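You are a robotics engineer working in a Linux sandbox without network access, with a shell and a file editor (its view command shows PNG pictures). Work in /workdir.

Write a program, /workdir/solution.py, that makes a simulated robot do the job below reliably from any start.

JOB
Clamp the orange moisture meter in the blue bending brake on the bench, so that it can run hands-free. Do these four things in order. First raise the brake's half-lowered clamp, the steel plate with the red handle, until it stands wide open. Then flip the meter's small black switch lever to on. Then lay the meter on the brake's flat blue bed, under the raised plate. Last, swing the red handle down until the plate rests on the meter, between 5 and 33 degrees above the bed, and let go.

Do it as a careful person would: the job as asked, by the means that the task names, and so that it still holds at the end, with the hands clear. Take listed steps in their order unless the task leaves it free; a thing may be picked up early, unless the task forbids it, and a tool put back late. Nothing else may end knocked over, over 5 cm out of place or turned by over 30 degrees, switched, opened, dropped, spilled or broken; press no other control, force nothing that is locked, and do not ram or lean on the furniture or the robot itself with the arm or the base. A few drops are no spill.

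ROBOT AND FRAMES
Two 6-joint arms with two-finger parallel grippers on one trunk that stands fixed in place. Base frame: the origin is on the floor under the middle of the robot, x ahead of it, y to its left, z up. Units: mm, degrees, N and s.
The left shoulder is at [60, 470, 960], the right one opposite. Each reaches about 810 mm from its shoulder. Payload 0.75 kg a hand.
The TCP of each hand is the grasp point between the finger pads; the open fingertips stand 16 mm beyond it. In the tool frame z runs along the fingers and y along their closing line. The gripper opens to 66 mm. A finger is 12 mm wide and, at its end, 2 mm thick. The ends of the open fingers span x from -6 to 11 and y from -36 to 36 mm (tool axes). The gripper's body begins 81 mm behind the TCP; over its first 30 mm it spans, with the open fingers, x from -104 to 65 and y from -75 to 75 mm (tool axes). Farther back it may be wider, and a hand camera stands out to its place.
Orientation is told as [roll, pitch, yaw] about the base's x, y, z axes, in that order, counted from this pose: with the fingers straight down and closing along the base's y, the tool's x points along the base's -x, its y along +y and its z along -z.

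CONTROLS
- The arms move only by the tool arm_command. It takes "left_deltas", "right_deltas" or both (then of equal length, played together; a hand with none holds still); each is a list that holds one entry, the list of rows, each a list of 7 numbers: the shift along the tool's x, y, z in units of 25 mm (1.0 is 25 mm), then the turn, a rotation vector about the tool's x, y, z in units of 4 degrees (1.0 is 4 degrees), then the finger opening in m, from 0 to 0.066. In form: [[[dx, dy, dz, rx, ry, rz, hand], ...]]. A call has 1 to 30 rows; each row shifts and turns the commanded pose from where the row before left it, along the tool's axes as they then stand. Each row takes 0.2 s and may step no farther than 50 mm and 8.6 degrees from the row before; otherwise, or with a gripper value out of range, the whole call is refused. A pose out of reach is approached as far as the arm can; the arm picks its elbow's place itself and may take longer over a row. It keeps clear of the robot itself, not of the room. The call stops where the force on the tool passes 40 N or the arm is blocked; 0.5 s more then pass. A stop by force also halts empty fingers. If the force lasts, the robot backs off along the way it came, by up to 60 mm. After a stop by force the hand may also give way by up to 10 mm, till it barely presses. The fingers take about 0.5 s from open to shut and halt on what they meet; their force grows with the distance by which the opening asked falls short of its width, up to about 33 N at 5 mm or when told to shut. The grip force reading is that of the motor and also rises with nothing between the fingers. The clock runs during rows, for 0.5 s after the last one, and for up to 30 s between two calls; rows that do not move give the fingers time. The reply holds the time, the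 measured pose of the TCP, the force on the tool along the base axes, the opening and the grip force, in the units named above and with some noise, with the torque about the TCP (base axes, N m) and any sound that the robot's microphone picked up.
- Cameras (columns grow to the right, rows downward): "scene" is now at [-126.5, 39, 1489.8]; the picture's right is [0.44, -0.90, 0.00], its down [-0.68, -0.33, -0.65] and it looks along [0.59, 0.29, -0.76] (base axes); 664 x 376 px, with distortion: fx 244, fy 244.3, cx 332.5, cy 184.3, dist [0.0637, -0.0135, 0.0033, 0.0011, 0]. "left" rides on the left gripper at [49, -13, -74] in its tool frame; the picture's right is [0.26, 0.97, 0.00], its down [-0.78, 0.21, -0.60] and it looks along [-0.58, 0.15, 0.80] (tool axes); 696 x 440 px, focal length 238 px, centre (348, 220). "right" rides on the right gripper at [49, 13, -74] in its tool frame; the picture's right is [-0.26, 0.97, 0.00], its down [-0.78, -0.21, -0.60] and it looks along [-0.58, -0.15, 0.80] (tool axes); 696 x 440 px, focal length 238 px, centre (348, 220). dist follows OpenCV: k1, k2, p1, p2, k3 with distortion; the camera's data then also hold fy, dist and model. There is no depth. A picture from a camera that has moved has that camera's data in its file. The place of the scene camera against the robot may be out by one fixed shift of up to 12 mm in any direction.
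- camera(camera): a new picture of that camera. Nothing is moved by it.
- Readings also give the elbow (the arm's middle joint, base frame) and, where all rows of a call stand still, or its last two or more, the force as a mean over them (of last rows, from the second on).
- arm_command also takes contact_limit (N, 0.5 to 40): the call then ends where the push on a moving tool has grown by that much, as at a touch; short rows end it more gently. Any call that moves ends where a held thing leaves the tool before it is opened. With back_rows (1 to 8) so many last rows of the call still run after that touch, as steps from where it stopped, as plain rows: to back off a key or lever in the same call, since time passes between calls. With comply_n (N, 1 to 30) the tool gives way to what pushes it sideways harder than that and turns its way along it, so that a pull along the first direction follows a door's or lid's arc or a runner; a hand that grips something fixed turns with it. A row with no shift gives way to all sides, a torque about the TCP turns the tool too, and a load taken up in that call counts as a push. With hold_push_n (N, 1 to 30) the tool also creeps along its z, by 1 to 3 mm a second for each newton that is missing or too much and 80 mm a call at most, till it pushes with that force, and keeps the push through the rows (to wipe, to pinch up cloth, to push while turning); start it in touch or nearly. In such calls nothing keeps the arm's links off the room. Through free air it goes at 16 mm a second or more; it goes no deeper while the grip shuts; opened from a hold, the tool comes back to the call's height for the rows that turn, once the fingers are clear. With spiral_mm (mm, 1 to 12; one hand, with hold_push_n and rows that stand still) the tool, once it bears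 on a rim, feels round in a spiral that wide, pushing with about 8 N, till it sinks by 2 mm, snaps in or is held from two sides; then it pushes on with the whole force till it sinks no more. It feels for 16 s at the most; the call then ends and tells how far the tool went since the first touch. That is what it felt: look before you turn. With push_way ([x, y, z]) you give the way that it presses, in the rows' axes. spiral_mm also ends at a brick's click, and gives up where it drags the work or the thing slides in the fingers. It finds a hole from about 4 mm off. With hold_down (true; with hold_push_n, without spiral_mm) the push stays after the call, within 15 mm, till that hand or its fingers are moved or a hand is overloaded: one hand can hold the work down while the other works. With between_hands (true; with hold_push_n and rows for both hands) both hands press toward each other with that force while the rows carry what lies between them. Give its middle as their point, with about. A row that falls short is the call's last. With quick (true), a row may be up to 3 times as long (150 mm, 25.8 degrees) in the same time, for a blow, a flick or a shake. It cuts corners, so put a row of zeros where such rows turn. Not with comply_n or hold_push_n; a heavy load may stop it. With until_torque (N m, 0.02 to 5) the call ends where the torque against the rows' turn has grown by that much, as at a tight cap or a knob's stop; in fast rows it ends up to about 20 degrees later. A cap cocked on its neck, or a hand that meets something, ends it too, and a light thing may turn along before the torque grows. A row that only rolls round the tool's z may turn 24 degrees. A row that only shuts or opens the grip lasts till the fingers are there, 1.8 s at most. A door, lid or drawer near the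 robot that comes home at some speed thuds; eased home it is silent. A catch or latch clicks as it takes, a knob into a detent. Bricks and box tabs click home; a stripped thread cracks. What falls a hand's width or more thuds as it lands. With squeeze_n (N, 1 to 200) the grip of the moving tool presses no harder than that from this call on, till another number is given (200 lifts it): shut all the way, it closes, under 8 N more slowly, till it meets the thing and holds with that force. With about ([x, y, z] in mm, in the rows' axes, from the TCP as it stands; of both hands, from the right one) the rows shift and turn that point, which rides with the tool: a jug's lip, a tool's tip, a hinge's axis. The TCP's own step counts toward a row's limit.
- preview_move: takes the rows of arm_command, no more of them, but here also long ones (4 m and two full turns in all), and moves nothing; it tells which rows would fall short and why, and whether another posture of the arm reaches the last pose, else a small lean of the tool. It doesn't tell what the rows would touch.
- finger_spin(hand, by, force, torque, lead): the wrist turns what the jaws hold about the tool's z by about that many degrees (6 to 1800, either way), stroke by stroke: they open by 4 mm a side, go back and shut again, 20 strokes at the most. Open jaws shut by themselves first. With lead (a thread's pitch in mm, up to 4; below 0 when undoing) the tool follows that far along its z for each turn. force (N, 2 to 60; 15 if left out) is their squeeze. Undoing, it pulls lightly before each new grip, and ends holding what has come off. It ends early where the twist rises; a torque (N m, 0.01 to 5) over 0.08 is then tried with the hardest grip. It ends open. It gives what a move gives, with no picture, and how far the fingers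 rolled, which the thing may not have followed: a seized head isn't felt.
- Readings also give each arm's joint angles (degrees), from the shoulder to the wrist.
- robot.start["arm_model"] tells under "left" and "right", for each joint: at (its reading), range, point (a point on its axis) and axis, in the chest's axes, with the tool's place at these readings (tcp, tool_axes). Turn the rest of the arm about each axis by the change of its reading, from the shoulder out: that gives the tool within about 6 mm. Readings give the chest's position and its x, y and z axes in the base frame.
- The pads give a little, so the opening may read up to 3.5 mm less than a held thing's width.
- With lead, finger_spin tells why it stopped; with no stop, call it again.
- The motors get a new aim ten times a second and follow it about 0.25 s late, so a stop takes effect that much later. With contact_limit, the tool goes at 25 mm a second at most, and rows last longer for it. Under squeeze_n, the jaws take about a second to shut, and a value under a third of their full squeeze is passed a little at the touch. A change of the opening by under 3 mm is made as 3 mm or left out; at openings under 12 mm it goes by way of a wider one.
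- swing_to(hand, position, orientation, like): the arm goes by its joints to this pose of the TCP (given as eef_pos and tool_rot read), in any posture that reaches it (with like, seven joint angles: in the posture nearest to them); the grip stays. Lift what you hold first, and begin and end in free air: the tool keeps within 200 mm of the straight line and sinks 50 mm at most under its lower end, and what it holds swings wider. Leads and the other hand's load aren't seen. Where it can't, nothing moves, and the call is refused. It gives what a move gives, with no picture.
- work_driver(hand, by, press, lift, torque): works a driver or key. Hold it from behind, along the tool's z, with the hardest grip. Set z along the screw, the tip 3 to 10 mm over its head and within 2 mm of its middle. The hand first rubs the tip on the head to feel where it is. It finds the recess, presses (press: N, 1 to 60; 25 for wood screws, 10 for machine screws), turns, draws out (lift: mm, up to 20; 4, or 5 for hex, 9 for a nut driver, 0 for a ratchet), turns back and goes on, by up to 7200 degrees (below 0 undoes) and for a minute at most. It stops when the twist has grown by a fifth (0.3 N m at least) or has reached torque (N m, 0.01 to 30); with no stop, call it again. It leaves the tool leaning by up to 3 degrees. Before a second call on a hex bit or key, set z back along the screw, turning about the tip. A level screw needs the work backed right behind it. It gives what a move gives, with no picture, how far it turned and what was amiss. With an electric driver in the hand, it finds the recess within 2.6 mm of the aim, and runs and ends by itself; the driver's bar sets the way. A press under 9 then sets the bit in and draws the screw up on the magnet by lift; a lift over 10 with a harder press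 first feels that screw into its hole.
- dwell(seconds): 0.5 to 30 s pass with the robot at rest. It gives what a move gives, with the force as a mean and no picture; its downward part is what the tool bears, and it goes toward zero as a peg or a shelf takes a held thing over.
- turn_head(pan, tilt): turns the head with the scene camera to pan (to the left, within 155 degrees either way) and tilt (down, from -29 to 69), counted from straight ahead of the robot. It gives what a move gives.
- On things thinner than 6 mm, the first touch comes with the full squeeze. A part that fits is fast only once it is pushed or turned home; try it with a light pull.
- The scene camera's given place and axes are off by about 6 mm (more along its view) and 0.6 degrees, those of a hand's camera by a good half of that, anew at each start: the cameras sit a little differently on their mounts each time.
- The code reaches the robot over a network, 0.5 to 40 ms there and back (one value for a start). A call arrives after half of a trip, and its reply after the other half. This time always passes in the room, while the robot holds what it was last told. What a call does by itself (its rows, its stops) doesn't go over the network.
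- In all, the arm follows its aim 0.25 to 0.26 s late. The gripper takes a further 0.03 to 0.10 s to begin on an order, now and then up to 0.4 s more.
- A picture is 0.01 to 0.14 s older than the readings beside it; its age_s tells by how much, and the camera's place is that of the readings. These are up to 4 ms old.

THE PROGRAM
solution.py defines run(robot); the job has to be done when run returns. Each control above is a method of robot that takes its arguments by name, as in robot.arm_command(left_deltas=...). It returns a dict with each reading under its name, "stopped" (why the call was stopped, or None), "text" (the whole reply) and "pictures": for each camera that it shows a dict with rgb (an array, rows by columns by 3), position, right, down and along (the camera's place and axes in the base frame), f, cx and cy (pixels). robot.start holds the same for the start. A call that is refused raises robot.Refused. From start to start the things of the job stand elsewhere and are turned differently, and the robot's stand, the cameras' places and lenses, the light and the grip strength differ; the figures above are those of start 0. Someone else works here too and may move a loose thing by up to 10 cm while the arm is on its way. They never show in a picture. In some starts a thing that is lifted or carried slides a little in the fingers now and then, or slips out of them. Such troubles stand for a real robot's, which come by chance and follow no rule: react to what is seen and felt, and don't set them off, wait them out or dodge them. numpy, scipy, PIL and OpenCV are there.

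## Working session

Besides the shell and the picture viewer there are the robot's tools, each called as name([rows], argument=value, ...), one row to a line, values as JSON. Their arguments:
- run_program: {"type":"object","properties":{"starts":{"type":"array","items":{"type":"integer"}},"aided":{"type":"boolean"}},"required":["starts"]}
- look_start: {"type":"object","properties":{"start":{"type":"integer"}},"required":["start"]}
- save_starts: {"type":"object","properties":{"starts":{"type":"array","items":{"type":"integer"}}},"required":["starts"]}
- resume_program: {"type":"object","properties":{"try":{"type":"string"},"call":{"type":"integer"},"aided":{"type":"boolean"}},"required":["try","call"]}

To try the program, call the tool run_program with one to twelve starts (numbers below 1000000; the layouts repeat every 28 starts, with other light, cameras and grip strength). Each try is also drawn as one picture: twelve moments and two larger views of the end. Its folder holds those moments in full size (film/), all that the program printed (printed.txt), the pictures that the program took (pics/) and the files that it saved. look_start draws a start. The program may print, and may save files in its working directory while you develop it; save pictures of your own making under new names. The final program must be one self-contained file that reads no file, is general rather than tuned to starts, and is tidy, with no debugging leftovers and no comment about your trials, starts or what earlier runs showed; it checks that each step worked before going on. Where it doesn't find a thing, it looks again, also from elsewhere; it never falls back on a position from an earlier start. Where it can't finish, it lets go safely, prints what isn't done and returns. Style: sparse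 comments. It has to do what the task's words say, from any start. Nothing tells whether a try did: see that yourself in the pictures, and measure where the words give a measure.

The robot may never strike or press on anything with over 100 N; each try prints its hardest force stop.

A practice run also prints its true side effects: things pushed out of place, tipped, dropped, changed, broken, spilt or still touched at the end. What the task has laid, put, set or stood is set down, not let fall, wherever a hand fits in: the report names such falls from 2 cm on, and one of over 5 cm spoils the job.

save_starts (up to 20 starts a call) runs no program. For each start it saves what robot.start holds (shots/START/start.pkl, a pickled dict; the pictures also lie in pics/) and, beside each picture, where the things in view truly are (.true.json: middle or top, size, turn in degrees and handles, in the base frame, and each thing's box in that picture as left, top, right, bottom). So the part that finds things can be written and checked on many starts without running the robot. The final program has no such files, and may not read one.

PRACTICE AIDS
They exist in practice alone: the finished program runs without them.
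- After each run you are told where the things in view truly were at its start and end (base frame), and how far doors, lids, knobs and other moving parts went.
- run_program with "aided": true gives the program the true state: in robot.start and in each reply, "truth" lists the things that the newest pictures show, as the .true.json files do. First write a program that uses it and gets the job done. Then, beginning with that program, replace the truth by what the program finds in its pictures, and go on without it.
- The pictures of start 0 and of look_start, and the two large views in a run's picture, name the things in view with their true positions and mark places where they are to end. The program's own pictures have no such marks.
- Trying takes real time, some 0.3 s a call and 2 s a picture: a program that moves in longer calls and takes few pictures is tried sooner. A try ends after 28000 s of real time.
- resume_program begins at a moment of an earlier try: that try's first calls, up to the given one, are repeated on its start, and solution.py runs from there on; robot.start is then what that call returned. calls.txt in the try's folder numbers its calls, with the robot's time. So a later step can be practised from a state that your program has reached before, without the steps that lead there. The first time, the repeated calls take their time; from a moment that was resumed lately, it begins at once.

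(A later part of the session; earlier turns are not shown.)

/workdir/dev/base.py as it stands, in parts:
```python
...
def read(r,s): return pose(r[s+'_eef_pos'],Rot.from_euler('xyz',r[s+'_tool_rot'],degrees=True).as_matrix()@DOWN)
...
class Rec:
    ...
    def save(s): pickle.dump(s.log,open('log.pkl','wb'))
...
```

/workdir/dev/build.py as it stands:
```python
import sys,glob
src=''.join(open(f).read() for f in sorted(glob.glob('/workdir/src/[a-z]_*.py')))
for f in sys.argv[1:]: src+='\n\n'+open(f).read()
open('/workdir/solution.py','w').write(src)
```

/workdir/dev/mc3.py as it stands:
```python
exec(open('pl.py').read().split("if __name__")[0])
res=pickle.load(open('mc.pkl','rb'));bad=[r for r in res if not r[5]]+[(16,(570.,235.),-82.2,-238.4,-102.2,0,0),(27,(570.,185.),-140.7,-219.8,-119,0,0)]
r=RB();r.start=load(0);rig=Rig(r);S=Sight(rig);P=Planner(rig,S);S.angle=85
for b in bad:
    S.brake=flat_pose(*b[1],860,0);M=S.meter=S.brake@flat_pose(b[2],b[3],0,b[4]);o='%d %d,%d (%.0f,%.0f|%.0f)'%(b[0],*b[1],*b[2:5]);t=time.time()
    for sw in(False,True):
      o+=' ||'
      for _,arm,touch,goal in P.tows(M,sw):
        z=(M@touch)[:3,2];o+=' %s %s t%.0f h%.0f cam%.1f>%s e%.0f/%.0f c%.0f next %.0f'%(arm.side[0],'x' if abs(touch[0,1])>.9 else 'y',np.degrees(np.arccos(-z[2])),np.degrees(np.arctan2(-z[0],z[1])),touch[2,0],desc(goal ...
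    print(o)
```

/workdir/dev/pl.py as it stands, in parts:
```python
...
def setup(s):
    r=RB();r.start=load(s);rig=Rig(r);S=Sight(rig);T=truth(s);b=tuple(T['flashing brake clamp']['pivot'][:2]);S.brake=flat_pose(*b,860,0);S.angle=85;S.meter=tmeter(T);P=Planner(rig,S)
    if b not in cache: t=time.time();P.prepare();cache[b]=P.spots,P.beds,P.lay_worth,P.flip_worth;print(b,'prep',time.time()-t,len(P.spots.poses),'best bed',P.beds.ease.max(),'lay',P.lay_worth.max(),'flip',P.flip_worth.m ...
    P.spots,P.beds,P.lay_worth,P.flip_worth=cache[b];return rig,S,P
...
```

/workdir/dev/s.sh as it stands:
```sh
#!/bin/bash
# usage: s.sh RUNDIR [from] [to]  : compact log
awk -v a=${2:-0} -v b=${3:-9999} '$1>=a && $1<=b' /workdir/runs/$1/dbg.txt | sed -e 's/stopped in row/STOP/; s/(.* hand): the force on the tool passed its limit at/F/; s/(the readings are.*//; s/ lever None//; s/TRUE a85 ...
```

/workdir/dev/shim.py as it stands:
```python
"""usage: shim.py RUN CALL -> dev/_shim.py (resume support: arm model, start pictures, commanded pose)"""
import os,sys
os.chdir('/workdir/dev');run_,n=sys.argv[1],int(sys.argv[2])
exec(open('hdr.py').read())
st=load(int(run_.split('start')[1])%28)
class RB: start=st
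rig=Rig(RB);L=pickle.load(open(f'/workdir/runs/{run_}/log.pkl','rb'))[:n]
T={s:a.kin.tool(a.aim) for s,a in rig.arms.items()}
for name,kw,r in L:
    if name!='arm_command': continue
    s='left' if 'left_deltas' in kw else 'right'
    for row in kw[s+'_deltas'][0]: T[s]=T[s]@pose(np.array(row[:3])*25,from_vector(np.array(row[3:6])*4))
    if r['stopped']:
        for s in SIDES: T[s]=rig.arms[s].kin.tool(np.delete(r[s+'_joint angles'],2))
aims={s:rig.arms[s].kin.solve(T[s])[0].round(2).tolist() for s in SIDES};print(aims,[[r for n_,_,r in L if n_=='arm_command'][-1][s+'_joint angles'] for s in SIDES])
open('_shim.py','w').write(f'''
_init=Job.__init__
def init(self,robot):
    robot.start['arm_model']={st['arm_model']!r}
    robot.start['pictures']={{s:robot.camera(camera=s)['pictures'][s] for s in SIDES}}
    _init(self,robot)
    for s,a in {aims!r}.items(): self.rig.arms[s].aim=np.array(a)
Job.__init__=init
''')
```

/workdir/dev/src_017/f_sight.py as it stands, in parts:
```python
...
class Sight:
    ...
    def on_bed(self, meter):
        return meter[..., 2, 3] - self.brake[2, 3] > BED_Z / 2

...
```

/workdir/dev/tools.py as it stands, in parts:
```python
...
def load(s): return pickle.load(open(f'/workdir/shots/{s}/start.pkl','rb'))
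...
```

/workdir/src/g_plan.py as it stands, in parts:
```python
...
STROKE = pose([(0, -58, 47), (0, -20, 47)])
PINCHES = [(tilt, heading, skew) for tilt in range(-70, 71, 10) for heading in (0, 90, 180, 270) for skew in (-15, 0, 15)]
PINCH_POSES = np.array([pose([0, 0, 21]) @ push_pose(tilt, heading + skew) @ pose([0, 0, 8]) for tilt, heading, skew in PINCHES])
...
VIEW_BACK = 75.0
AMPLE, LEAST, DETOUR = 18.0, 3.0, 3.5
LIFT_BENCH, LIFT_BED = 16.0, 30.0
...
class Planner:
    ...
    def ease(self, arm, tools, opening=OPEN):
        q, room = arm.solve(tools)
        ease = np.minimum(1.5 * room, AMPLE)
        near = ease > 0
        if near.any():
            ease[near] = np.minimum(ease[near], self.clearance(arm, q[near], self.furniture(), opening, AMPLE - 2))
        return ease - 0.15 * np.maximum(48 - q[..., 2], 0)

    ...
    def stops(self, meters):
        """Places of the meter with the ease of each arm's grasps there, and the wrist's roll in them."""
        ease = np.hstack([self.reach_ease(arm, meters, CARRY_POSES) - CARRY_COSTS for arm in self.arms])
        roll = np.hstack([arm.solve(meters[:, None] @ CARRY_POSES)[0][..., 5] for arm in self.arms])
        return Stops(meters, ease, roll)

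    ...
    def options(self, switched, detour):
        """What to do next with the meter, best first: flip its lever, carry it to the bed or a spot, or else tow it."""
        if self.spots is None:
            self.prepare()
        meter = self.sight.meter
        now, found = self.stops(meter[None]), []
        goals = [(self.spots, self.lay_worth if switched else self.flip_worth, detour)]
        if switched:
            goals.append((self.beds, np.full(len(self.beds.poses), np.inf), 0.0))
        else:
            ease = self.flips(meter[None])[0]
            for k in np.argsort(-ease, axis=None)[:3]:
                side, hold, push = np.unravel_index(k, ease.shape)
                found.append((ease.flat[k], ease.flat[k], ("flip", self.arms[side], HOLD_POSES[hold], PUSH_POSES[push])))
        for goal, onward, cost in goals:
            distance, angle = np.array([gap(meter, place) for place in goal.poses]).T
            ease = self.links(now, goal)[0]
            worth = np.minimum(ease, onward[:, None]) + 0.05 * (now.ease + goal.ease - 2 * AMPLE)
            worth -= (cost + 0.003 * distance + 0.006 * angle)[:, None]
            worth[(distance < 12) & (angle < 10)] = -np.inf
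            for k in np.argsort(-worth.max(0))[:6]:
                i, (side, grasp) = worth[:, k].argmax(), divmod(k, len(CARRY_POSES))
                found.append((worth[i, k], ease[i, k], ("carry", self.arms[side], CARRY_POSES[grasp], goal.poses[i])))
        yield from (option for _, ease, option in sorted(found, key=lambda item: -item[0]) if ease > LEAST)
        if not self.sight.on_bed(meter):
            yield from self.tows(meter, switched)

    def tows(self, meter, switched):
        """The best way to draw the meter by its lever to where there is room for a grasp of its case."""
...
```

run_program(starts=[16,13,8,6], aided=true)

```text
start 16: the program ran to its end; ended at 160 s after 80 calls; force stops 0; side effects: none; picture: runs/024_start16/film.png
truly, at the start (base frame, mm): flashing brake clamp middle [570.0, 170.0, 1035.0], turned to 35.0 degrees (shut 0.0, open 85.0); moisture meter power switch middle [383.0, 32.0, 904.0], turned to -0.0 degrees (shut 0.0, open 50.0); moisture meter middle [423.0, 24.0, 874.0], turned -102.0 degrees; flashing brake bed top [570.0, 105.0, 960.0], turned 0.0 degrees; emergency light cord middle [565.0, 413.0, 1117.0]; anchors tilt bin middle [487.0, 267.0, 1321.0], turned to -0.0 degrees (shut 0.0, open 42.0); duct fan wheel middle [577.0, 620.0, 960.0], turned to -0.0 degrees (shut 0.0, open 360.0); barb tees tilt bin middle [612.0, 267.0, 1321.0], turned to -0.0 degrees (shut 0.0, open 42.0)
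truly, at the end (base frame, mm): flashing brake clamp middle [570.0, 234.0, 1066.0], turned to 85.0 degrees (shut 0.0, open 85.0); moisture meter power switch middle [401.0, -16.0, 904.0], turned to 0.1 degrees (shut 0.0, open 50.0); moisture meter middle [441.0, -26.0, 874.0], turned -104.0 degrees; flashing brake bed top [570.0, 105.0, 960.0], turned 0.0 degrees; flashing brake apron lever middle [633.0, 56.0, 957.0], turned to -0.0 degrees (shut 0.0, open 92.0); anchors tilt bin middle [487.0, 267.0, 1321.0], turned to -0.0 degrees (shut 0.0, open 42.0)
truly, parts that move: flashing brake clamp turns from 0 (shut) to 85 (open) degrees: 35 at the start, 34.8 to 85 on the way, 85 at the end; moisture meter power switch turns from 0 (shut) to 50 (open) degrees: -0 at the start, -0 to 0.5 on the way, 0.1 at the end; anchors tilt bin turns from 0 (shut) to 42 (open) degrees: -0 at the start, -0 to -0 on the way, -0 at the end; duct fan wheel turns from 0 (shut) to 360 (open) degrees: -0 at the start, -0 to -0 on the way, -0 at the end; barb tees tilt bin turns from 0 (shut) to 42 (open) degrees: -0 at the start, -0 to -0 on the way, -0 at the end; flashing brake apron lever turns from 0 (shut) to 92 (open) degrees: -0 at the start, -0 to -0 on the way, -0 at the end; clamps tilt bin turns from 0 (shut) to 42 (open) degrees: -0 at the start, -0 to -0 on the way, -0 at the end; flashing strip leg turns from 0 (shut) to 110 (open) degrees: 0 at the start, 0 to 0 on the way, 0 at the end
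right y t27 (-151.1,-210.2,0.0|-102.0) goal (-31.1,-255.2,0.0|-102.0) got (-29.8,-254.8,0.0|-102.2) 02.0) tilt0 TRUE sw-25
right y t32 (-29.8,-254.8,0.0|-102.2) goal (-134.8,-254.8,0.0|-102.2) got (-134.6,-253.7,0.0|-103.3) 03.0) tilt0 TRUE sw-25
right y t32 (-134.6,-253.7,0.0|-103.3) goal (-14.6,-253.7,0.0|-103.3) got (-13.6,-254.3,0.0|-103.2) 03.0) tilt0 TRUE sw-25
right y t32 (-13.6,-254.3,0.0|-103.2) goal (-133.6,-254.3,0.0|-103.2) got (-135.0,-260.6,0.0|-104.7) 04.0) tilt0 TRUE sw-25
Done: the meter is on, and the plate rests on it at 85 degrees.

start 13: the program ran to its end; ended at 149 s after 57 calls; force stops 0; side effects: none; picture: runs/024_start13/film.png
truly, at the start (base frame, mm): flashing brake clamp middle [620.0, 170.0, 1035.0], turned to 35.0 degrees (shut 0.0, open 85.0); moisture meter power switch middle [520.0, 13.0, 904.0], turned to -0.0 degrees (shut 0.0, open 50.0); moisture meter middle [481.0, 23.0, 874.0], turned 76.0 degrees; flashing brake bed top [620.0, 105.0, 960.0], turned 0.0 degrees; emergency light cord middle [615.0, 413.0, 1117.0]; anchors tilt bin middle [538.0, 267.0, 1321.0], turned to -0.0 degrees (shut 0.0, open 42.0); duct fan wheel middle [627.0, 620.0, 960.0], turned to -0.0 degrees (shut 0.0, open 360.0); barb tees tilt bin middle [663.0, 267.0, 1321.0], turned to -0.0 degrees (shut 0.0, open 42.0)
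truly, at the end (base frame, mm): flashing brake clamp middle [620.0, 234.0, 1066.0], turned to 85.0 degrees (shut 0.0, open 85.0); moisture meter power switch middle [597.0, -18.0, 904.0], turned to 0.0 degrees (shut 0.0, open 50.0); moisture meter middle [561.0, 1.0, 874.0], turned 62.0 degrees; flashing brake bed top [620.0, 105.0, 960.0], turned 0.0 degrees; anchors tilt bin middle [538.0, 267.0, 1321.0], turned to -0.0 degrees (shut 0.0, open 42.0)
truly, parts that move: flashing brake clamp turns from 0 (shut) to 85 (open) degrees: 35 at the start, 35 to 85 on the way, 85 at the end; moisture meter power switch turns from 0 (shut) to 50 (open) degrees: -0 at the start, -0 to 0.5 on the way, 0 at the end; anchors tilt bin turns from 0 (shut) to 42 (open) degrees: -0 at the start, -0 to -0 on the way, -0 at the end; duct fan wheel turns from 0 (shut) to 360 (open) degrees: -0 at the start, -0 to -0 on the way, -0 at the end; barb tees tilt bin turns from 0 (shut) to 42 (open) degrees: -0 at the start, -0 to -0 on the way, -0 at the end; flashing brake apron lever turns from 0 (shut) to 92 (open) degrees: -0 at the start, -0 to -0 on the way, -0 at the end; clamps tilt bin turns from 0 (shut) to 42 (open) degrees: -0 at the start, -0 to -0 on the way, -0 at the end; flashing strip leg turns from 0 (shut) to 110 (open) degrees: 0 at the start, 0 to 0 on the way, 0 at the end
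right y t66 (-131.0,-214.4,0.0|75.6) goal (-56.0,-244.4,0.0|75.6) got (-53.5,-236.6,0.0|62.7) 62.0) tilt0 TRUE sw-25
the meter isn't where it was
right y t72 (-53.5,-236.6,0.0|62.7) goal (-173.5,-236.6,0.0|62.7) got (-50.4,-237.5,0.0|62.7) 62.0) tilt0 TRUE sw-25
the meter isn't where it was
right y t72 (-50.4,-237.5,0.0|62.7) goal (-65.4,-222.5,0.0|62.7) got (-50.6,-237.5,0.0|62.6) 62.0) tilt0 TRUE sw-25
the meter isn't where it was
right y t72 (-50.6,-237.5,0.0|62.6) goal (-170.6,-237.5,0.0|62.6) got (-50.5,-237.6,0.0|62.7) 62.0) tilt0 TRUE sw-25
Done: the meter is on, and the plate rests on it at 86 degrees.

start 8: the program ran to its end; ended at 164 s after 68 calls; force stops 0; side effects: none; picture: runs/024_start8/film.png
truly, at the start (base frame, mm): flashing brake clamp middle [570.0, 170.0, 1035.0], turned to 35.0 degrees (shut 0.0, open 85.0); moisture meter power switch middle [457.0, -23.0, 904.0], turned to -0.0 degrees (shut 0.0, open 50.0); moisture meter middle [417.0, -18.0, 874.0], turned 83.0 degrees; flashing brake bed top [570.0, 105.0, 960.0], turned 0.0 degrees; emergency light cord middle [565.0, 413.0, 1117.0]; anchors tilt bin middle [487.0, 267.0, 1321.0], turned to -0.0 degrees (shut 0.0, open 42.0); duct fan wheel middle [577.0, 620.0, 960.0], turned to -0.0 degrees (shut 0.0, open 360.0); barb tees tilt bin middle [612.0, 267.0, 1321.0], turned to -0.0 degrees (shut 0.0, open 42.0)
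truly, at the end (base frame, mm): flashing brake clamp middle [570.0, 234.0, 1066.0], turned to 85.0 degrees (shut 0.0, open 85.0); moisture meter power switch middle [625.0, -20.0, 904.0], turned to 0.1 degrees (shut 0.0, open 50.0); moisture meter middle [594.0, 7.0, 874.0], turned 49.0 degrees; flashing brake bed top [570.0, 105.0, 960.0], turned 0.0 degrees; anchors tilt bin middle [487.0, 267.0, 1321.0], turned to -0.0 degrees (shut 0.0, open 42.0)
truly, parts that move: flashing brake clamp turns from 0 (shut) to 85 (open) degrees: 35 at the start, 34.3 to 85 on the way, 85 at the end; moisture meter power switch turns from 0 (shut) to 50 (open) degrees: -0 at the start, -0 to 0.4 on the way, 0.1 at the end; anchors tilt bin turns from 0 (shut) to 42 (open) degrees: -0 at the start, -0 to -0 on the way, -0 at the end; duct fan wheel turns from 0 (shut) to 360 (open) degrees: -0 at the start, -0 to -0 on the way, -0 at the end; barb tees tilt bin turns from 0 (shut) to 42 (open) degrees: -0 at the start, -0 to -0 on the way, -0 at the end; flashing brake apron lever turns from 0 (shut) to 92 (open) degrees: -0 at the start, -0 to -0 on the way, -0 at the end; clamps tilt bin turns from 0 (shut) to 42 (open) degrees: -0 at the start, -0 to -0 on the way, -0 at the end; flashing strip leg turns from 0 (shut) to 110 (open) degrees: 0 at the start, 0 to 0 on the way, 0 at the end
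right y t66 (-145.8,-255.3,0.0|82.7) goal (-25.8,-255.3,0.0|82.7) got (-24.5,-241.2,0.0|66.1) 66.0) tilt0 TRUE sw-25
the meter isn't where it was
right y t72 (-24.5,-241.2,0.0|66.1) goal (-144.5,-241.2,0.0|66.1) got (-21.3,-241.7,0.0|66.1) 66.0) tilt0 TRUE sw-25
right y t66 (-21.3,-241.7,0.0|66.1) goal (23.7,-241.7,0.0|66.1) got (28.4,-232.8,0.0|49.5) 49.0) tilt0 TRUE sw-25
the meter isn't where it was
right y t72 (28.4,-232.8,0.0|49.5) goal (-16.6,-232.8,0.0|49.5) got (32.5,-232.4,0.0|49.6) 49.0) tilt0 TRUE sw-25
Done: the meter is on, and the plate rests on it at 85 degrees.

start 6: the program ran to its end; ended at 155 s after 78 calls; force stops 0; side effects: none; picture: runs/024_start6/film.png
truly, at the start (base frame, mm): flashing brake clamp middle [570.0, 170.0, 1035.0], turned to 35.0 degrees (shut 0.0, open 85.0); moisture meter power switch middle [382.0, 40.0, 904.0], turned to -0.0 degrees (shut 0.0, open 50.0); moisture meter middle [421.0, 29.0, 874.0], turned -105.0 degrees; flashing brake bed top [570.0, 105.0, 960.0], turned 0.0 degrees; emergency light cord middle [565.0, 413.0, 1117.0]; anchors tilt bin middle [487.0, 267.0, 1321.0], turned to -0.0 degrees (shut 0.0, open 42.0); duct fan wheel middle [577.0, 620.0, 960.0], turned to -0.0 degrees (shut 0.0, open 360.0); barb tees tilt bin middle [612.0, 267.0, 1321.0], turned to -0.0 degrees (shut 0.0, open 42.0)
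truly, at the end (base frame, mm): flashing brake clamp middle [570.0, 234.0, 1066.0], turned to 85.0 degrees (shut 0.0, open 85.0); moisture meter power switch middle [405.0, -8.0, 904.0], turned to -0.0 degrees (shut 0.0, open 50.0); moisture meter middle [444.0, -21.0, 874.0], turned -109.0 degrees; flashing brake bed top [570.0, 105.0, 960.0], turned 0.0 degrees; flashing brake apron lever middle [633.0, 56.0, 957.0], turned to -0.0 degrees (shut 0.0, open 92.0); anchors tilt bin middle [487.0, 267.0, 1321.0], turned to -0.0 degrees (shut 0.0, open 42.0)
truly, parts that move: flashing brake clamp turns from 0 (shut) to 85 (open) degrees: 35 at the start, 35 to 85 on the way, 85 at the end; moisture meter power switch turns from 0 (shut) to 50 (open) degrees: -0 at the start, -0 to 0.9 on the way, -0 at the end; anchors tilt bin turns from 0 (shut) to 42 (open) degrees: -0 at the start, -0 to -0 on the way, -0 at the end; duct fan wheel turns from 0 (shut) to 360 (open) degrees: -0 at the start, -0 to -0 on the way, -0 at the end; barb tees tilt bin turns from 0 (shut) to 42 (open) degrees: -0 at the start, -0 to -0 on the way, -0 at the end; flashing brake apron lever turns from 0 (shut) to 92 (open) degrees: -0 at the start, -0 to -0 on the way, -0 at the end; clamps tilt bin turns from 0 (shut) to 42 (open) degrees: -0 at the start, -0 to -0 on the way, -0 at the end; flashing strip leg turns from 0 (shut) to 110 (open) degrees: 0 at the start, 0 to 0 on the way, 0 at the end
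right y t38 (-153.0,-203.7,0.0|-106.6) goal (-33.0,-248.7,0.0|-106.6) got (-34.3,-244.5,0.0|-105.8) 06.0) tilt0 TRUE sw-24
right y t38 (-34.3,-244.5,0.0|-105.8) goal (-139.3,-244.5,0.0|-105.8) got (-133.8,-251.9,0.0|-108.1) 08.0) tilt0 TRUE sw-25
right y t38 (-133.8,-251.9,0.0|-108.1) goal (-13.8,-251.9,0.0|-108.1) got (-15.5,-247.7,0.0|-106.7) 07.0) tilt0 TRUE sw-24
right y t38 (-15.5,-247.7,0.0|-106.7) goal (-135.5,-247.7,0.0|-106.7) got (-131.7,-253.9,0.0|-108.9) 09.0) tilt0 TRUE sw-25
Done: the meter is on, and the plate rests on it at 86 degrees.
```

```bash
cd /workdir; grep -B1 -m2 "!! tow" runs/024_start13/dbg.txt | cut -c1-230; grep -B1 -m2 "!! tow" runs/024_start8/dbg.txt | cut -c1-230; grep -E "LOOK r" runs/024_start8/dbg.txt | cut -c1-175; n=$(grep -m1 "!! tow" runs/024_start13/dbg.txt | cut -d' ' -f1); python3 -c "
from PIL import Image
Image.open('runs/024_start13/fit_%03d_right.jpg'%$n).resize((1044,660)).save('pics/z.png')"
```

```text
42 LOOK r  [ 0.4 -1.2  0.5 -0.  -0.   0.4] be 43/0.92 br 310/0.70 cl 73/0.61 me 97/0.48 di 38/0.43 a85.6 (-54.4,-235.0,0.0|62.4) tcp [-35.4 -45.   65.9] t9 NOMETER   TRUE a85.0 TRUE (-53.3,-237.1,0.0|62.0) tilt0 TRUE sw-25
42 !! tow Trouble("the meter isn't where it was")
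--
49 LOOK r  [ 0.8 -0.9 -0.2 -0.4 -0.   0.3] be 41/0.91 br 285/0.71 cl 71/0.56 me 97/0.44 di 36/0.47 a85.6 (-53.4,-234.9,0.0|58.7) tcp [-35.5 -45.4  65. ] t9 NOMETER   TRUE a85.0 TRUE (-53.3,-237.1,0.0|62.0) tilt0 TRUE sw-25
49 !! tow Trouble("the meter isn't where it was")
45 LOOK r  [2.1 0.5 0.5 0.4 0.  0.3] be 41/0.86 br 269/0.66 cl 90/0.56 me 95/0.51 di 38/0.38 a85.3 (-26.0,-239.0,0.0|66.1) tcp [-33.4 -46.1  63.9] t8 NOMETER   TRUE a85.0 TRUE (-24.1,-241.6,0.0|66.0) tilt0 TRUE sw-25
45 !! tow Trouble("the meter isn't where it was")
--
65 LOOK r  [-0.9  0.2  1.7 -0.3 -0.1 -0. ] be 31/0.85 br 190/0.77 cl 97/0.75 me 97/0.55 di 36/0.45 a85.2 (29.6,-231.9,0.0|49.4) tcp [-34.3 -44.5  64.8] t8 NOMETER   TRUE a85.0 TRUE (28.9,-232.3,0.0|49.0) tilt0 TRUE sw-25
65 !! tow Trouble("the meter isn't where it was")
27 LOOK r  [11.2  4.   3.1 -1.1  2.6 -1.5] be 100/0.86 br 386/0.59 cl 3/0.18 me 78/0.66 di 31/0.87 a85.3 (-147.3,-253.3,0.0|83.3) tcp [-74.7 -44.3  82.8] t-6  off  TRUE a85.0 
31 LOOK r  [-2.   0.5 -2.3  0.2 -0.1 -0.2] be 91/0.95 br 325/0.55 cl 0/0.00 me 88/0.59 di 38/0.88 a85.3 (-147.3,-253.6,0.0|83.3) tcp [-35.7 -31.3  59. ] t-5  off  TRUE a85.0 T
41 LOOK r  [ 2.   1.7  3.1  0.4 -0.1 -0.3] be 85/0.94 br 496/0.58 cl 82/0.46 me 82/0.51 di 29/0.84 a85.3 (-24.5,-241.2,0.0|66.1) tcp [-59.1 -50.4  72.1] t11  off  TRUE a85.0 T
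43 LOOK r  [-3.6  1.5 -4.7  1.2  0.1  0.1] be 44/0.91 br 303/0.64 cl 123/0.65 me 84/0.43 di 37/0.53 a85.3 (-26.0,-239.0,0.0|66.1) tcp [-78.3 -49.2  73.4] t8  off  TRUE a85.0 T
45 LOOK r  [2.1 0.5 0.5 0.4 0.  0.3] be 41/0.86 br 269/0.66 cl 90/0.56 me 95/0.51 di 38/0.38 a85.3 (-26.0,-239.0,0.0|66.1) tcp [-33.4 -46.1  63.9] t8 NOMETER   TRUE a85.0 TRUE
50 LOOK r  [ 0.2 -4.2  2.6 -0.8 -0.  -0.3] be 106/0.92 br 522/0.61 cl 113/0.56 me 80/0.64 di 34/0.84 a85.2 (-24.0,-241.0,0.0|65.9) tcp [-80.9 -33.2  83.9] t-5  off  TRUE a85.0
52 LOOK r  [-0.6  1.   0.3 -0.1 -0.1 -0. ] be 69/0.93 br 500/0.56 cl 76/0.38 me 90/0.56 di 39/0.87 a85.2 (-24.2,-241.6,0.0|66.0) tcp [-34.6 -33.   61.2] t-5  off  TRUE a85.0 T
61 LOOK r  [-0.3  0.1  1.2  0.3 -0.3 -0.3] be 76/0.84 br 544/0.63 cl 161/0.46 me 82/0.51 di 28/0.73 a85.2 (28.4,-232.8,0.0|49.5) tcp [-57.4 -49.7  70.8] t10  off  TRUE a85.0 T
63 LOOK r  [-0.4 -0.1 -3.5  0.4  0.8  1. ] be 33/0.88 br 213/0.71 cl 147/0.58 me 87/0.53 di 39/0.59 a85.2 (29.6,-231.9,0.0|49.4) tcp [-77.7 -50.2  74. ] t9    TRUE a85.0 TRUE 
65 LOOK r  [-0.9  0.2  1.7 -0.3 -0.1 -0. ] be 31/0.85 br 190/0.77 cl 97/0.75 me 97/0.55 di 36/0.45 a85.2 (29.6,-231.9,0.0|49.4) tcp [-34.3 -44.5  64.8] t8 NOMETER   TRUE a85.0
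```

View /workdir/pics/z.png

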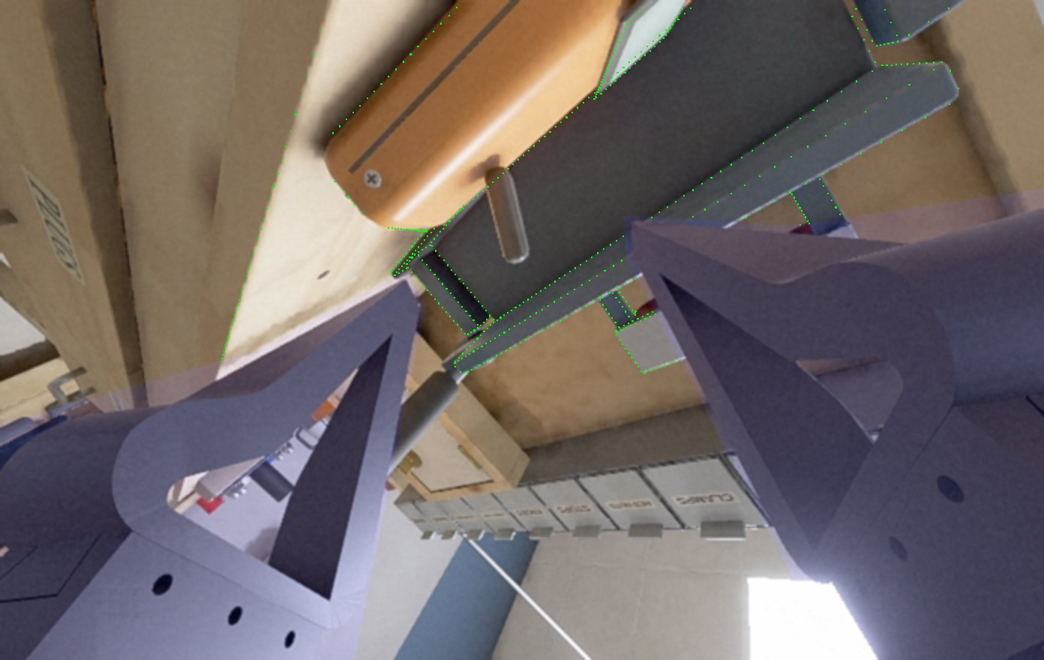

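```bash
cd /workdir; sed -i 's/for tilt in range(-70, 71, 10) for heading in (0, 90, 180, 270)/for tilt in range(-30, 71, 10) for heading in (0, 90, 180, 270)/' src/g_plan.py; cd dev; python3 mc3.py | awk -F'\\|\\|' '{if(length($2)<5||length($3)<5)print "NONE",$0}'; time OMP_NUM_THREADS=1 timeout 560 python3 mc4.py 6 1000 2>&1 | tail -12
```

```text
(570.0, 185.0) prep 1.4307758808135986 146 best bed 14.083720011720505 lay 14.083720011720505 flip 16.992282713614077
(620.0, 235.0) prep 1.2224810123443604 146 best bed 8.100351573606627 lay 8.100351573606627 flip 11.006876106094321
(570.0, 285.0) prep 1.392301321029663 146 best bed 15.317155639273555 lay 15.317155639273555 flip 15.759428579374257
(620.0, 185.0) prep 1.456803560256958 146 best bed 11.49231348824356 lay 11.49231348824356 flip 13.537621917904309
(570.0, 235.0) prep 1.4229581356048584 146 best bed 11.136048484201583 lay 11.129749727230447 flip 14.117534847493214
552 slides 92 Counter({3: 202, 2: 127, 4: 115, 1: 84, 5: 22, 6: 2})
6 570,235 (-152,-218|-135) True S c17 x x x x x x c18 c15 4s
6 570,235 (-163,-202|-105) True c16 x x x x x x c18 c15 4s
[  3   4  11  13  79 354  88]
real	2m37.241s
user	4m53.259s
sys	0m1.219s
```

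```bash
cd /workdir/dev; python3 - <<'E'
import pickle,collections
r=pickle.load(open('mc4.pkl','rb'))
S=[x for x in r if 'S' in x[6]]
print(collections.Counter(x[6].count('S') for x in S),collections.Counter(x[6].index('S') for x in S))
print(' '.join('(%.0f,%.0f|%.0f)%s'%(*x[2:5],'' if x[6][0]=='S' else 'x') for x in sorted(S,key=lambda x:x[4])))
print([(x[0],round(x[2]),round(x[3]),round(x[4]),x[6]) for x in r if x[6][0][0] in 'cF' and int(x[6][0][1:])<8])
E
```

```text
Counter({1: 92}) Counter({0: 87, 1: 5})
(-156,-207|-135) (-149,-230|-135) (-141,-223|-135) (-148,-227|-135) (-152,-218|-135) (-107,-231|-135) (-99,-231|-135) (-150,-231|-135) (-160,-198|-135) (-160,-200|-135)x (-148,-211|-135)x (-129,-227|-135) (-152,-208|-135)x (-147,-211|-135) (-148,-204|-135) (-110,-224|-135) (-151,-211|-135) (-100,-235|-135) (-125,-221|-120) (-88,-222|-120) (-145,-220|-120) (-75,-221|-110) (-86,-208|-110) (-119,-208|-105) (-101,-232|-105) (-98,-213|-105) (-91,-226|-105) (-105,-205|-105) (-75,-226|-102) (-65,-249|-102) (-41,-222|-58) (-47,-219|-52) (-203,-73|-3) (-205,-69|0) (-204,-117|0) (-202,-87|0) (-204,-65|0) (-203,-103|0) (-158,-199|45) (-163,-212|45) (-165,-228|45) (-134,-228|45) (-165,-214|45) (-173,-198|45) (-146,-226|45) (-151,-233|45) (-154,-211|45) (-164,-206|45) (-142,-222|45) (-163,-226|45) (-112,-235|45) (-162,-213|45) (-173,-199|45) (-133,-230|45) (-162,-201|45) (-170,-218|45) (-168,-211|45) (-158,-205|45) (-157,-203|45) (-163,-230|45) (-173,-201|45)x (-147,-220|45) (-149,-218|45) (-157,-230|45) (-148,-240|45) (-173,-193|45)x (-166,-206|45) (-150,-204|45) (-148,-201|45) (-155,-234|45) (-129,-223|45) (-131,-200|64) (-140,-197|64) (-122,-230|64) (-134,-222|64) (-90,-232|64) (-101,-222|64) (-125,-210|64) (-91,-253|64) (-124,-246|64) (-112,-215|75) (-118,-209|75) (-123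,-206|75) (-119,-223|75) (-113,-210|75) (-105,-227|76) (-91,-219|76) (-43,-255|76) (-37,-223|76) (-117,-212|83) (-80,-200|83) (-111,-184|90)
[(2, -174, -210, 45, ['c7', 'c18', 'c15']), (9, -157, -241, 45, ['c7', 'c18', 'F18', 'c15']), (10, -208, -63, 0, ['c6', 'c15']), (15, -173, -201, 45, ['F6', 'S', 'c17']), (16, -192, -166, -135, ['c7', 'F18', 'c18', 'c15']), (19, -170, -235, 45, ['F7', 'c12', 'c14']), (19, -173, -193, 45, ['F7', 'S', 'c15']), (19, -167, -229, 45, ['c6', 'c14']), (12, -93, -229, -40, ['c7', 'c18', 'F15', 'c18']), (22, -127, -235, -135, ['c5', 'F18', 'c12', 'c17']), (23, -205, -65, 0, ['c3', 'c18', 'F15', 'c18']), (25, -160, -200, -135, ['F5', 'S', 'c18', 'c17']), (25, -148, -211, -135, ['F3', 'S', 'c18', 'c17']), (25, -152, -208, -135, ['F3', 'S', 'c18', 'c17']), (25, -131, -228, -135, ['c4', 'c12', 'c17']), (27, -167, -199, -135, ['F5', 'c8', 'c18', 'c18', 'c17']), (7, -210, -134, 0, ['F6', 'c13', 'c11']), (13, -192, -181, 75, ['F7', 'c14'])]
```

```bash
cd /workdir; python3 - <<'E'
p='src/g_plan.py';s=open(p).read()
s=s.replace('''        yield from (option for _, ease, option in sorted(found, key=lambda item: -item[0]) if ease > LEAST)
        if not self.sight.on_bed(meter):
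            yield from self.tows(meter, switched)
''','''        if not self.sight.on_bed(meter):
            found += [(np.inf if now.ease.max() < CRAMPED else -np.inf, AMPLE, tow) for tow in self.tows(meter, switched)]
        return [option for _, ease, option in sorted(found, key=lambda item: -item[0]) if ease > LEAST]
''')
s=s.replace('AMPLE, LEAST, DETOUR = 18.0, 3.0, 3.5','AMPLE, CRAMPED, LEAST, DETOUR = 18.0, 6.0, 3.0, 3.5')
open(p,'w').write(s)
E
cd dev; python3 - <<'E'
exec(open('pl.py').read().split("if __name__")[0])
o=[]
for s in range(28):
    rig,S,P=setup(s);o.append('%d:%.0f'%(s,P.stops(S.meter[None]).ease.max()))
print(*o)
E
cd ..; python3 dev/shim.py 018_start100 31; python3 dev/build.py dev/log.py dev/_shim.py && echo built
```

```text
(570.0, 235.0) prep 1.5629947185516357 146 best bed 11.136048484201583 lay 11.129749727230447 flip 14.117534847493214
(570.0, 185.0) prep 1.3093323707580566 146 best bed 14.083720011720505 lay 14.083720011720505 flip 16.992282713614077
(620.0, 235.0) prep 1.165323257446289 146 best bed 8.100351573606627 lay 8.100351573606627 flip 11.006876106094321
(570.0, 285.0) prep 1.524933099746704 146 best bed 15.317155639273555 lay 15.317155639273555 flip 15.759428579374257
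(620.0, 185.0) prep 1.3930938243865967 146 best bed 11.49231348824356 lay 11.49231348824356 flip 13.537621917904309
0:17 1:16 2:17 3:18 4:17 5:17 6:14 7:18 8:17 9:18 10:18 11:17 12:16 13:5 14:17 15:17 16:14 17:15 18:18 19:18 20:15 21:18 22:17 23:17 24:17 25:17 26:14 27:14
{'left': [25.12, -44.6, 109.99, 0.22, 99.61, -0.22], 'right': [25.12, -45.98, 109.98, 0.55, 99.65, 0.15]} [[24.3, -45.1, 0.0, 109.5, 0.5, 99.6, -0.6], [26.3, -46.2, 0.0, 110.3, -0.2, 99.4, 1.2]]
built
```

resume_program(try="018_start100", call=31, aided=true)

```text
start 100: the program ran to its end; ended at 383 s after 165 calls; force stops 0; side effects: none; picture: runs/025_start100/film.png
truly, at the start (base frame, mm): flashing brake clamp middle [570.0, 170.0, 1035.0], turned to 35.0 degrees (shut 0.0, open 85.0); moisture meter power switch middle [383.0, 32.0, 904.0], turned to -0.0 degrees (shut 0.0, open 50.0); moisture meter middle [423.0, 24.0, 874.0], turned -102.0 degrees; flashing brake bed top [570.0, 105.0, 960.0], turned 0.0 degrees; emergency light cord middle [565.0, 413.0, 1117.0]; anchors tilt bin middle [487.0, 267.0, 1321.0], turned to -0.0 degrees (shut 0.0, open 42.0); duct fan wheel middle [577.0, 620.0, 960.0], turned to -0.0 degrees (shut 0.0, open 360.0); barb tees tilt bin middle [612.0, 267.0, 1321.0], turned to -0.0 degrees (shut 0.0, open 42.0)
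truly, at the end (base frame, mm): flashing brake clamp middle [570.0, 156.0, 1012.0], turned to 17.0 degrees (shut 0.0, open 85.0); moisture meter power switch middle [492.0, 78.0, 1004.0], turned to 50.0 degrees (shut 0.0, open 50.0); moisture meter middle [515.0, 94.0, 974.0], turned -55.0 degrees; flashing brake bed top [570.0, 105.0, 960.0], turned 0.0 degrees; anchors tilt bin middle [487.0, 267.0, 1321.0], turned to -0.0 degrees (shut 0.0, open 42.0)
truly, parts that move: flashing brake clamp turns from 0 (shut) to 85 (open) degrees: 35 at the start, 17 to 85 on the way, 17 at the end; moisture meter power switch turns from 0 (shut) to 50 (open) degrees: -0 at the start, -0 to 50 on the way, 50 at the end; anchors tilt bin turns from 0 (shut) to 42 (open) degrees: -0 at the start, -0 to -0 on the way, -0 at the end; duct fan wheel turns from 0 (shut) to 360 (open) degrees: -0 at the start, -0 to -0 on the way, -0 at the end; barb tees tilt bin turns from 0 (shut) to 42 (open) degrees: -0 at the start, -0 to -0 on the way, -0 at the end; flashing brake apron lever turns from 0 (shut) to 92 (open) degrees: -0 at the start, -0 to -0 on the way, -0 at the end; flashing strip leg turns from 0 (shut) to 110 (open) degrees: 0 at the start, 0 to 0 on the way, 0 at the end; flashing strip leg turns from 0 (shut) to 110 (open) degrees: 0 at the start, 0 to 0 on the way, 0 at the end
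Done: the meter is on, and the plate rests on it at 17 degrees.
```

```bash
cd /workdir; dev/s.sh 025_start100 0 18 | cut -c1-180; python3 dev/build.py dev/log.py && echo built
```

```text
2 SURVEY True be 59/0.77 br 229/0.78 cl 99/0.80 me 22/0.75 di 11/0.79 a85.1 (-82.3,-238.4,0.0|-102.2) TRUE (-83.4,-237.6,0.0|-102.0) tilt0 sw-25
2 == find_meter
3 SURVEY True be 59/0.77 br 229/0.78 cl 99/0.81 me 22/0.74 di 11/0.80 a85.1 (-82.3,-238.4,0.0|-102.3) TRUE (-83.4,-237.6,0.0|-102.0) tilt0 sw-25
3 == tow right g-40 t23 c+1 (-127.3,-253.4,0.0|-102.3)
4 r n 26 t 94.4 at [427.5 -16.3 979.8] F [-11 -17 -2] o 66.0 
5 LOOK r [11.7 -3.1 1.4 -0.7 -0.7 1.6] be 43/0.95 br 541/0.76 cl 215/0.54 me 107/0.54 di 48/0.86 a85.1 (-83.4,-239.2,0.0|-101.7) tcp [ 24.3 -56.3 121.8] t24 off TRUE (-83.4,-237.6,
6 r n 5 t 96.3 at [446.2 -4.9 942.7] F [ -8 -13 1] o 66.0 
7 LOOK r [ 0.3 0.6 -0.2 -0.2 -0.2 0.1] be 36/0.89 br 537/0.72 cl 198/0.42 me 129/0.56 di 58/0.88 a85.1 (-83.0,-238.9,0.0|-101.8) tcp [ 8.3 -52.6 83.1] t24 off TRUE (-83.4,-237.6,0.
8 r n 5 t 98.6 at [445.8 -2.6 942.5] F [-12 -15 -2] o 30.0 
9 r n 8 t 100.8 at [460. 0.9 915.8] F [-12 -15 1] o 30.0 
10 r n 5 t 102.5 at [460.9 1.8 915.4] F [-12 -17 0] o 7.0 
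11 r n 19 t 106.8 at [416.5 -12. 915.5] F [13 20 -3] o 7.0 
12 r n 1 t 107.7 at [416.4 -11.8 915.4] F [ 7 11 -2] o 7.0 
13 r n 5 t 109.4 at [416.1 -12.2 915.5] F [ 6 8 -3] o 30.0 
14 r n 7 t 111.3 at [391. -23.8 959.6] F [10 18 -2] o 30.0 
15 r n 5 t 113.1 at [390.3 -23.8 959.4] F [ 8 13 -3] o 66.0 
16 LOOK r [-0.7 -0.4 0.1 0.3 0.1 -0.1] be 74/0.94 br 481/0.71 cl 188/0.56 me 113/0.53 di 52/0.87 a85.1 (-127.3,-252.4,0.0|-102.1) tcp [ 17.7 -63.5 100.1] t23 off TRUE (-127.4,-251.
16 == carry left g-22 t30 c+1 (-200.0,-225.0,0.0|-135.0)
16 == take left g-22 t30 c+1
17 r n 24 t 119.2 at [ 207.8 -404.7 1152.1] F [4 4 6] o 66.0 
18 l n 30 t 125.8 at [ 237.7 133.3 1062.3] F [-7 14 -7] o 65.8 
built
```

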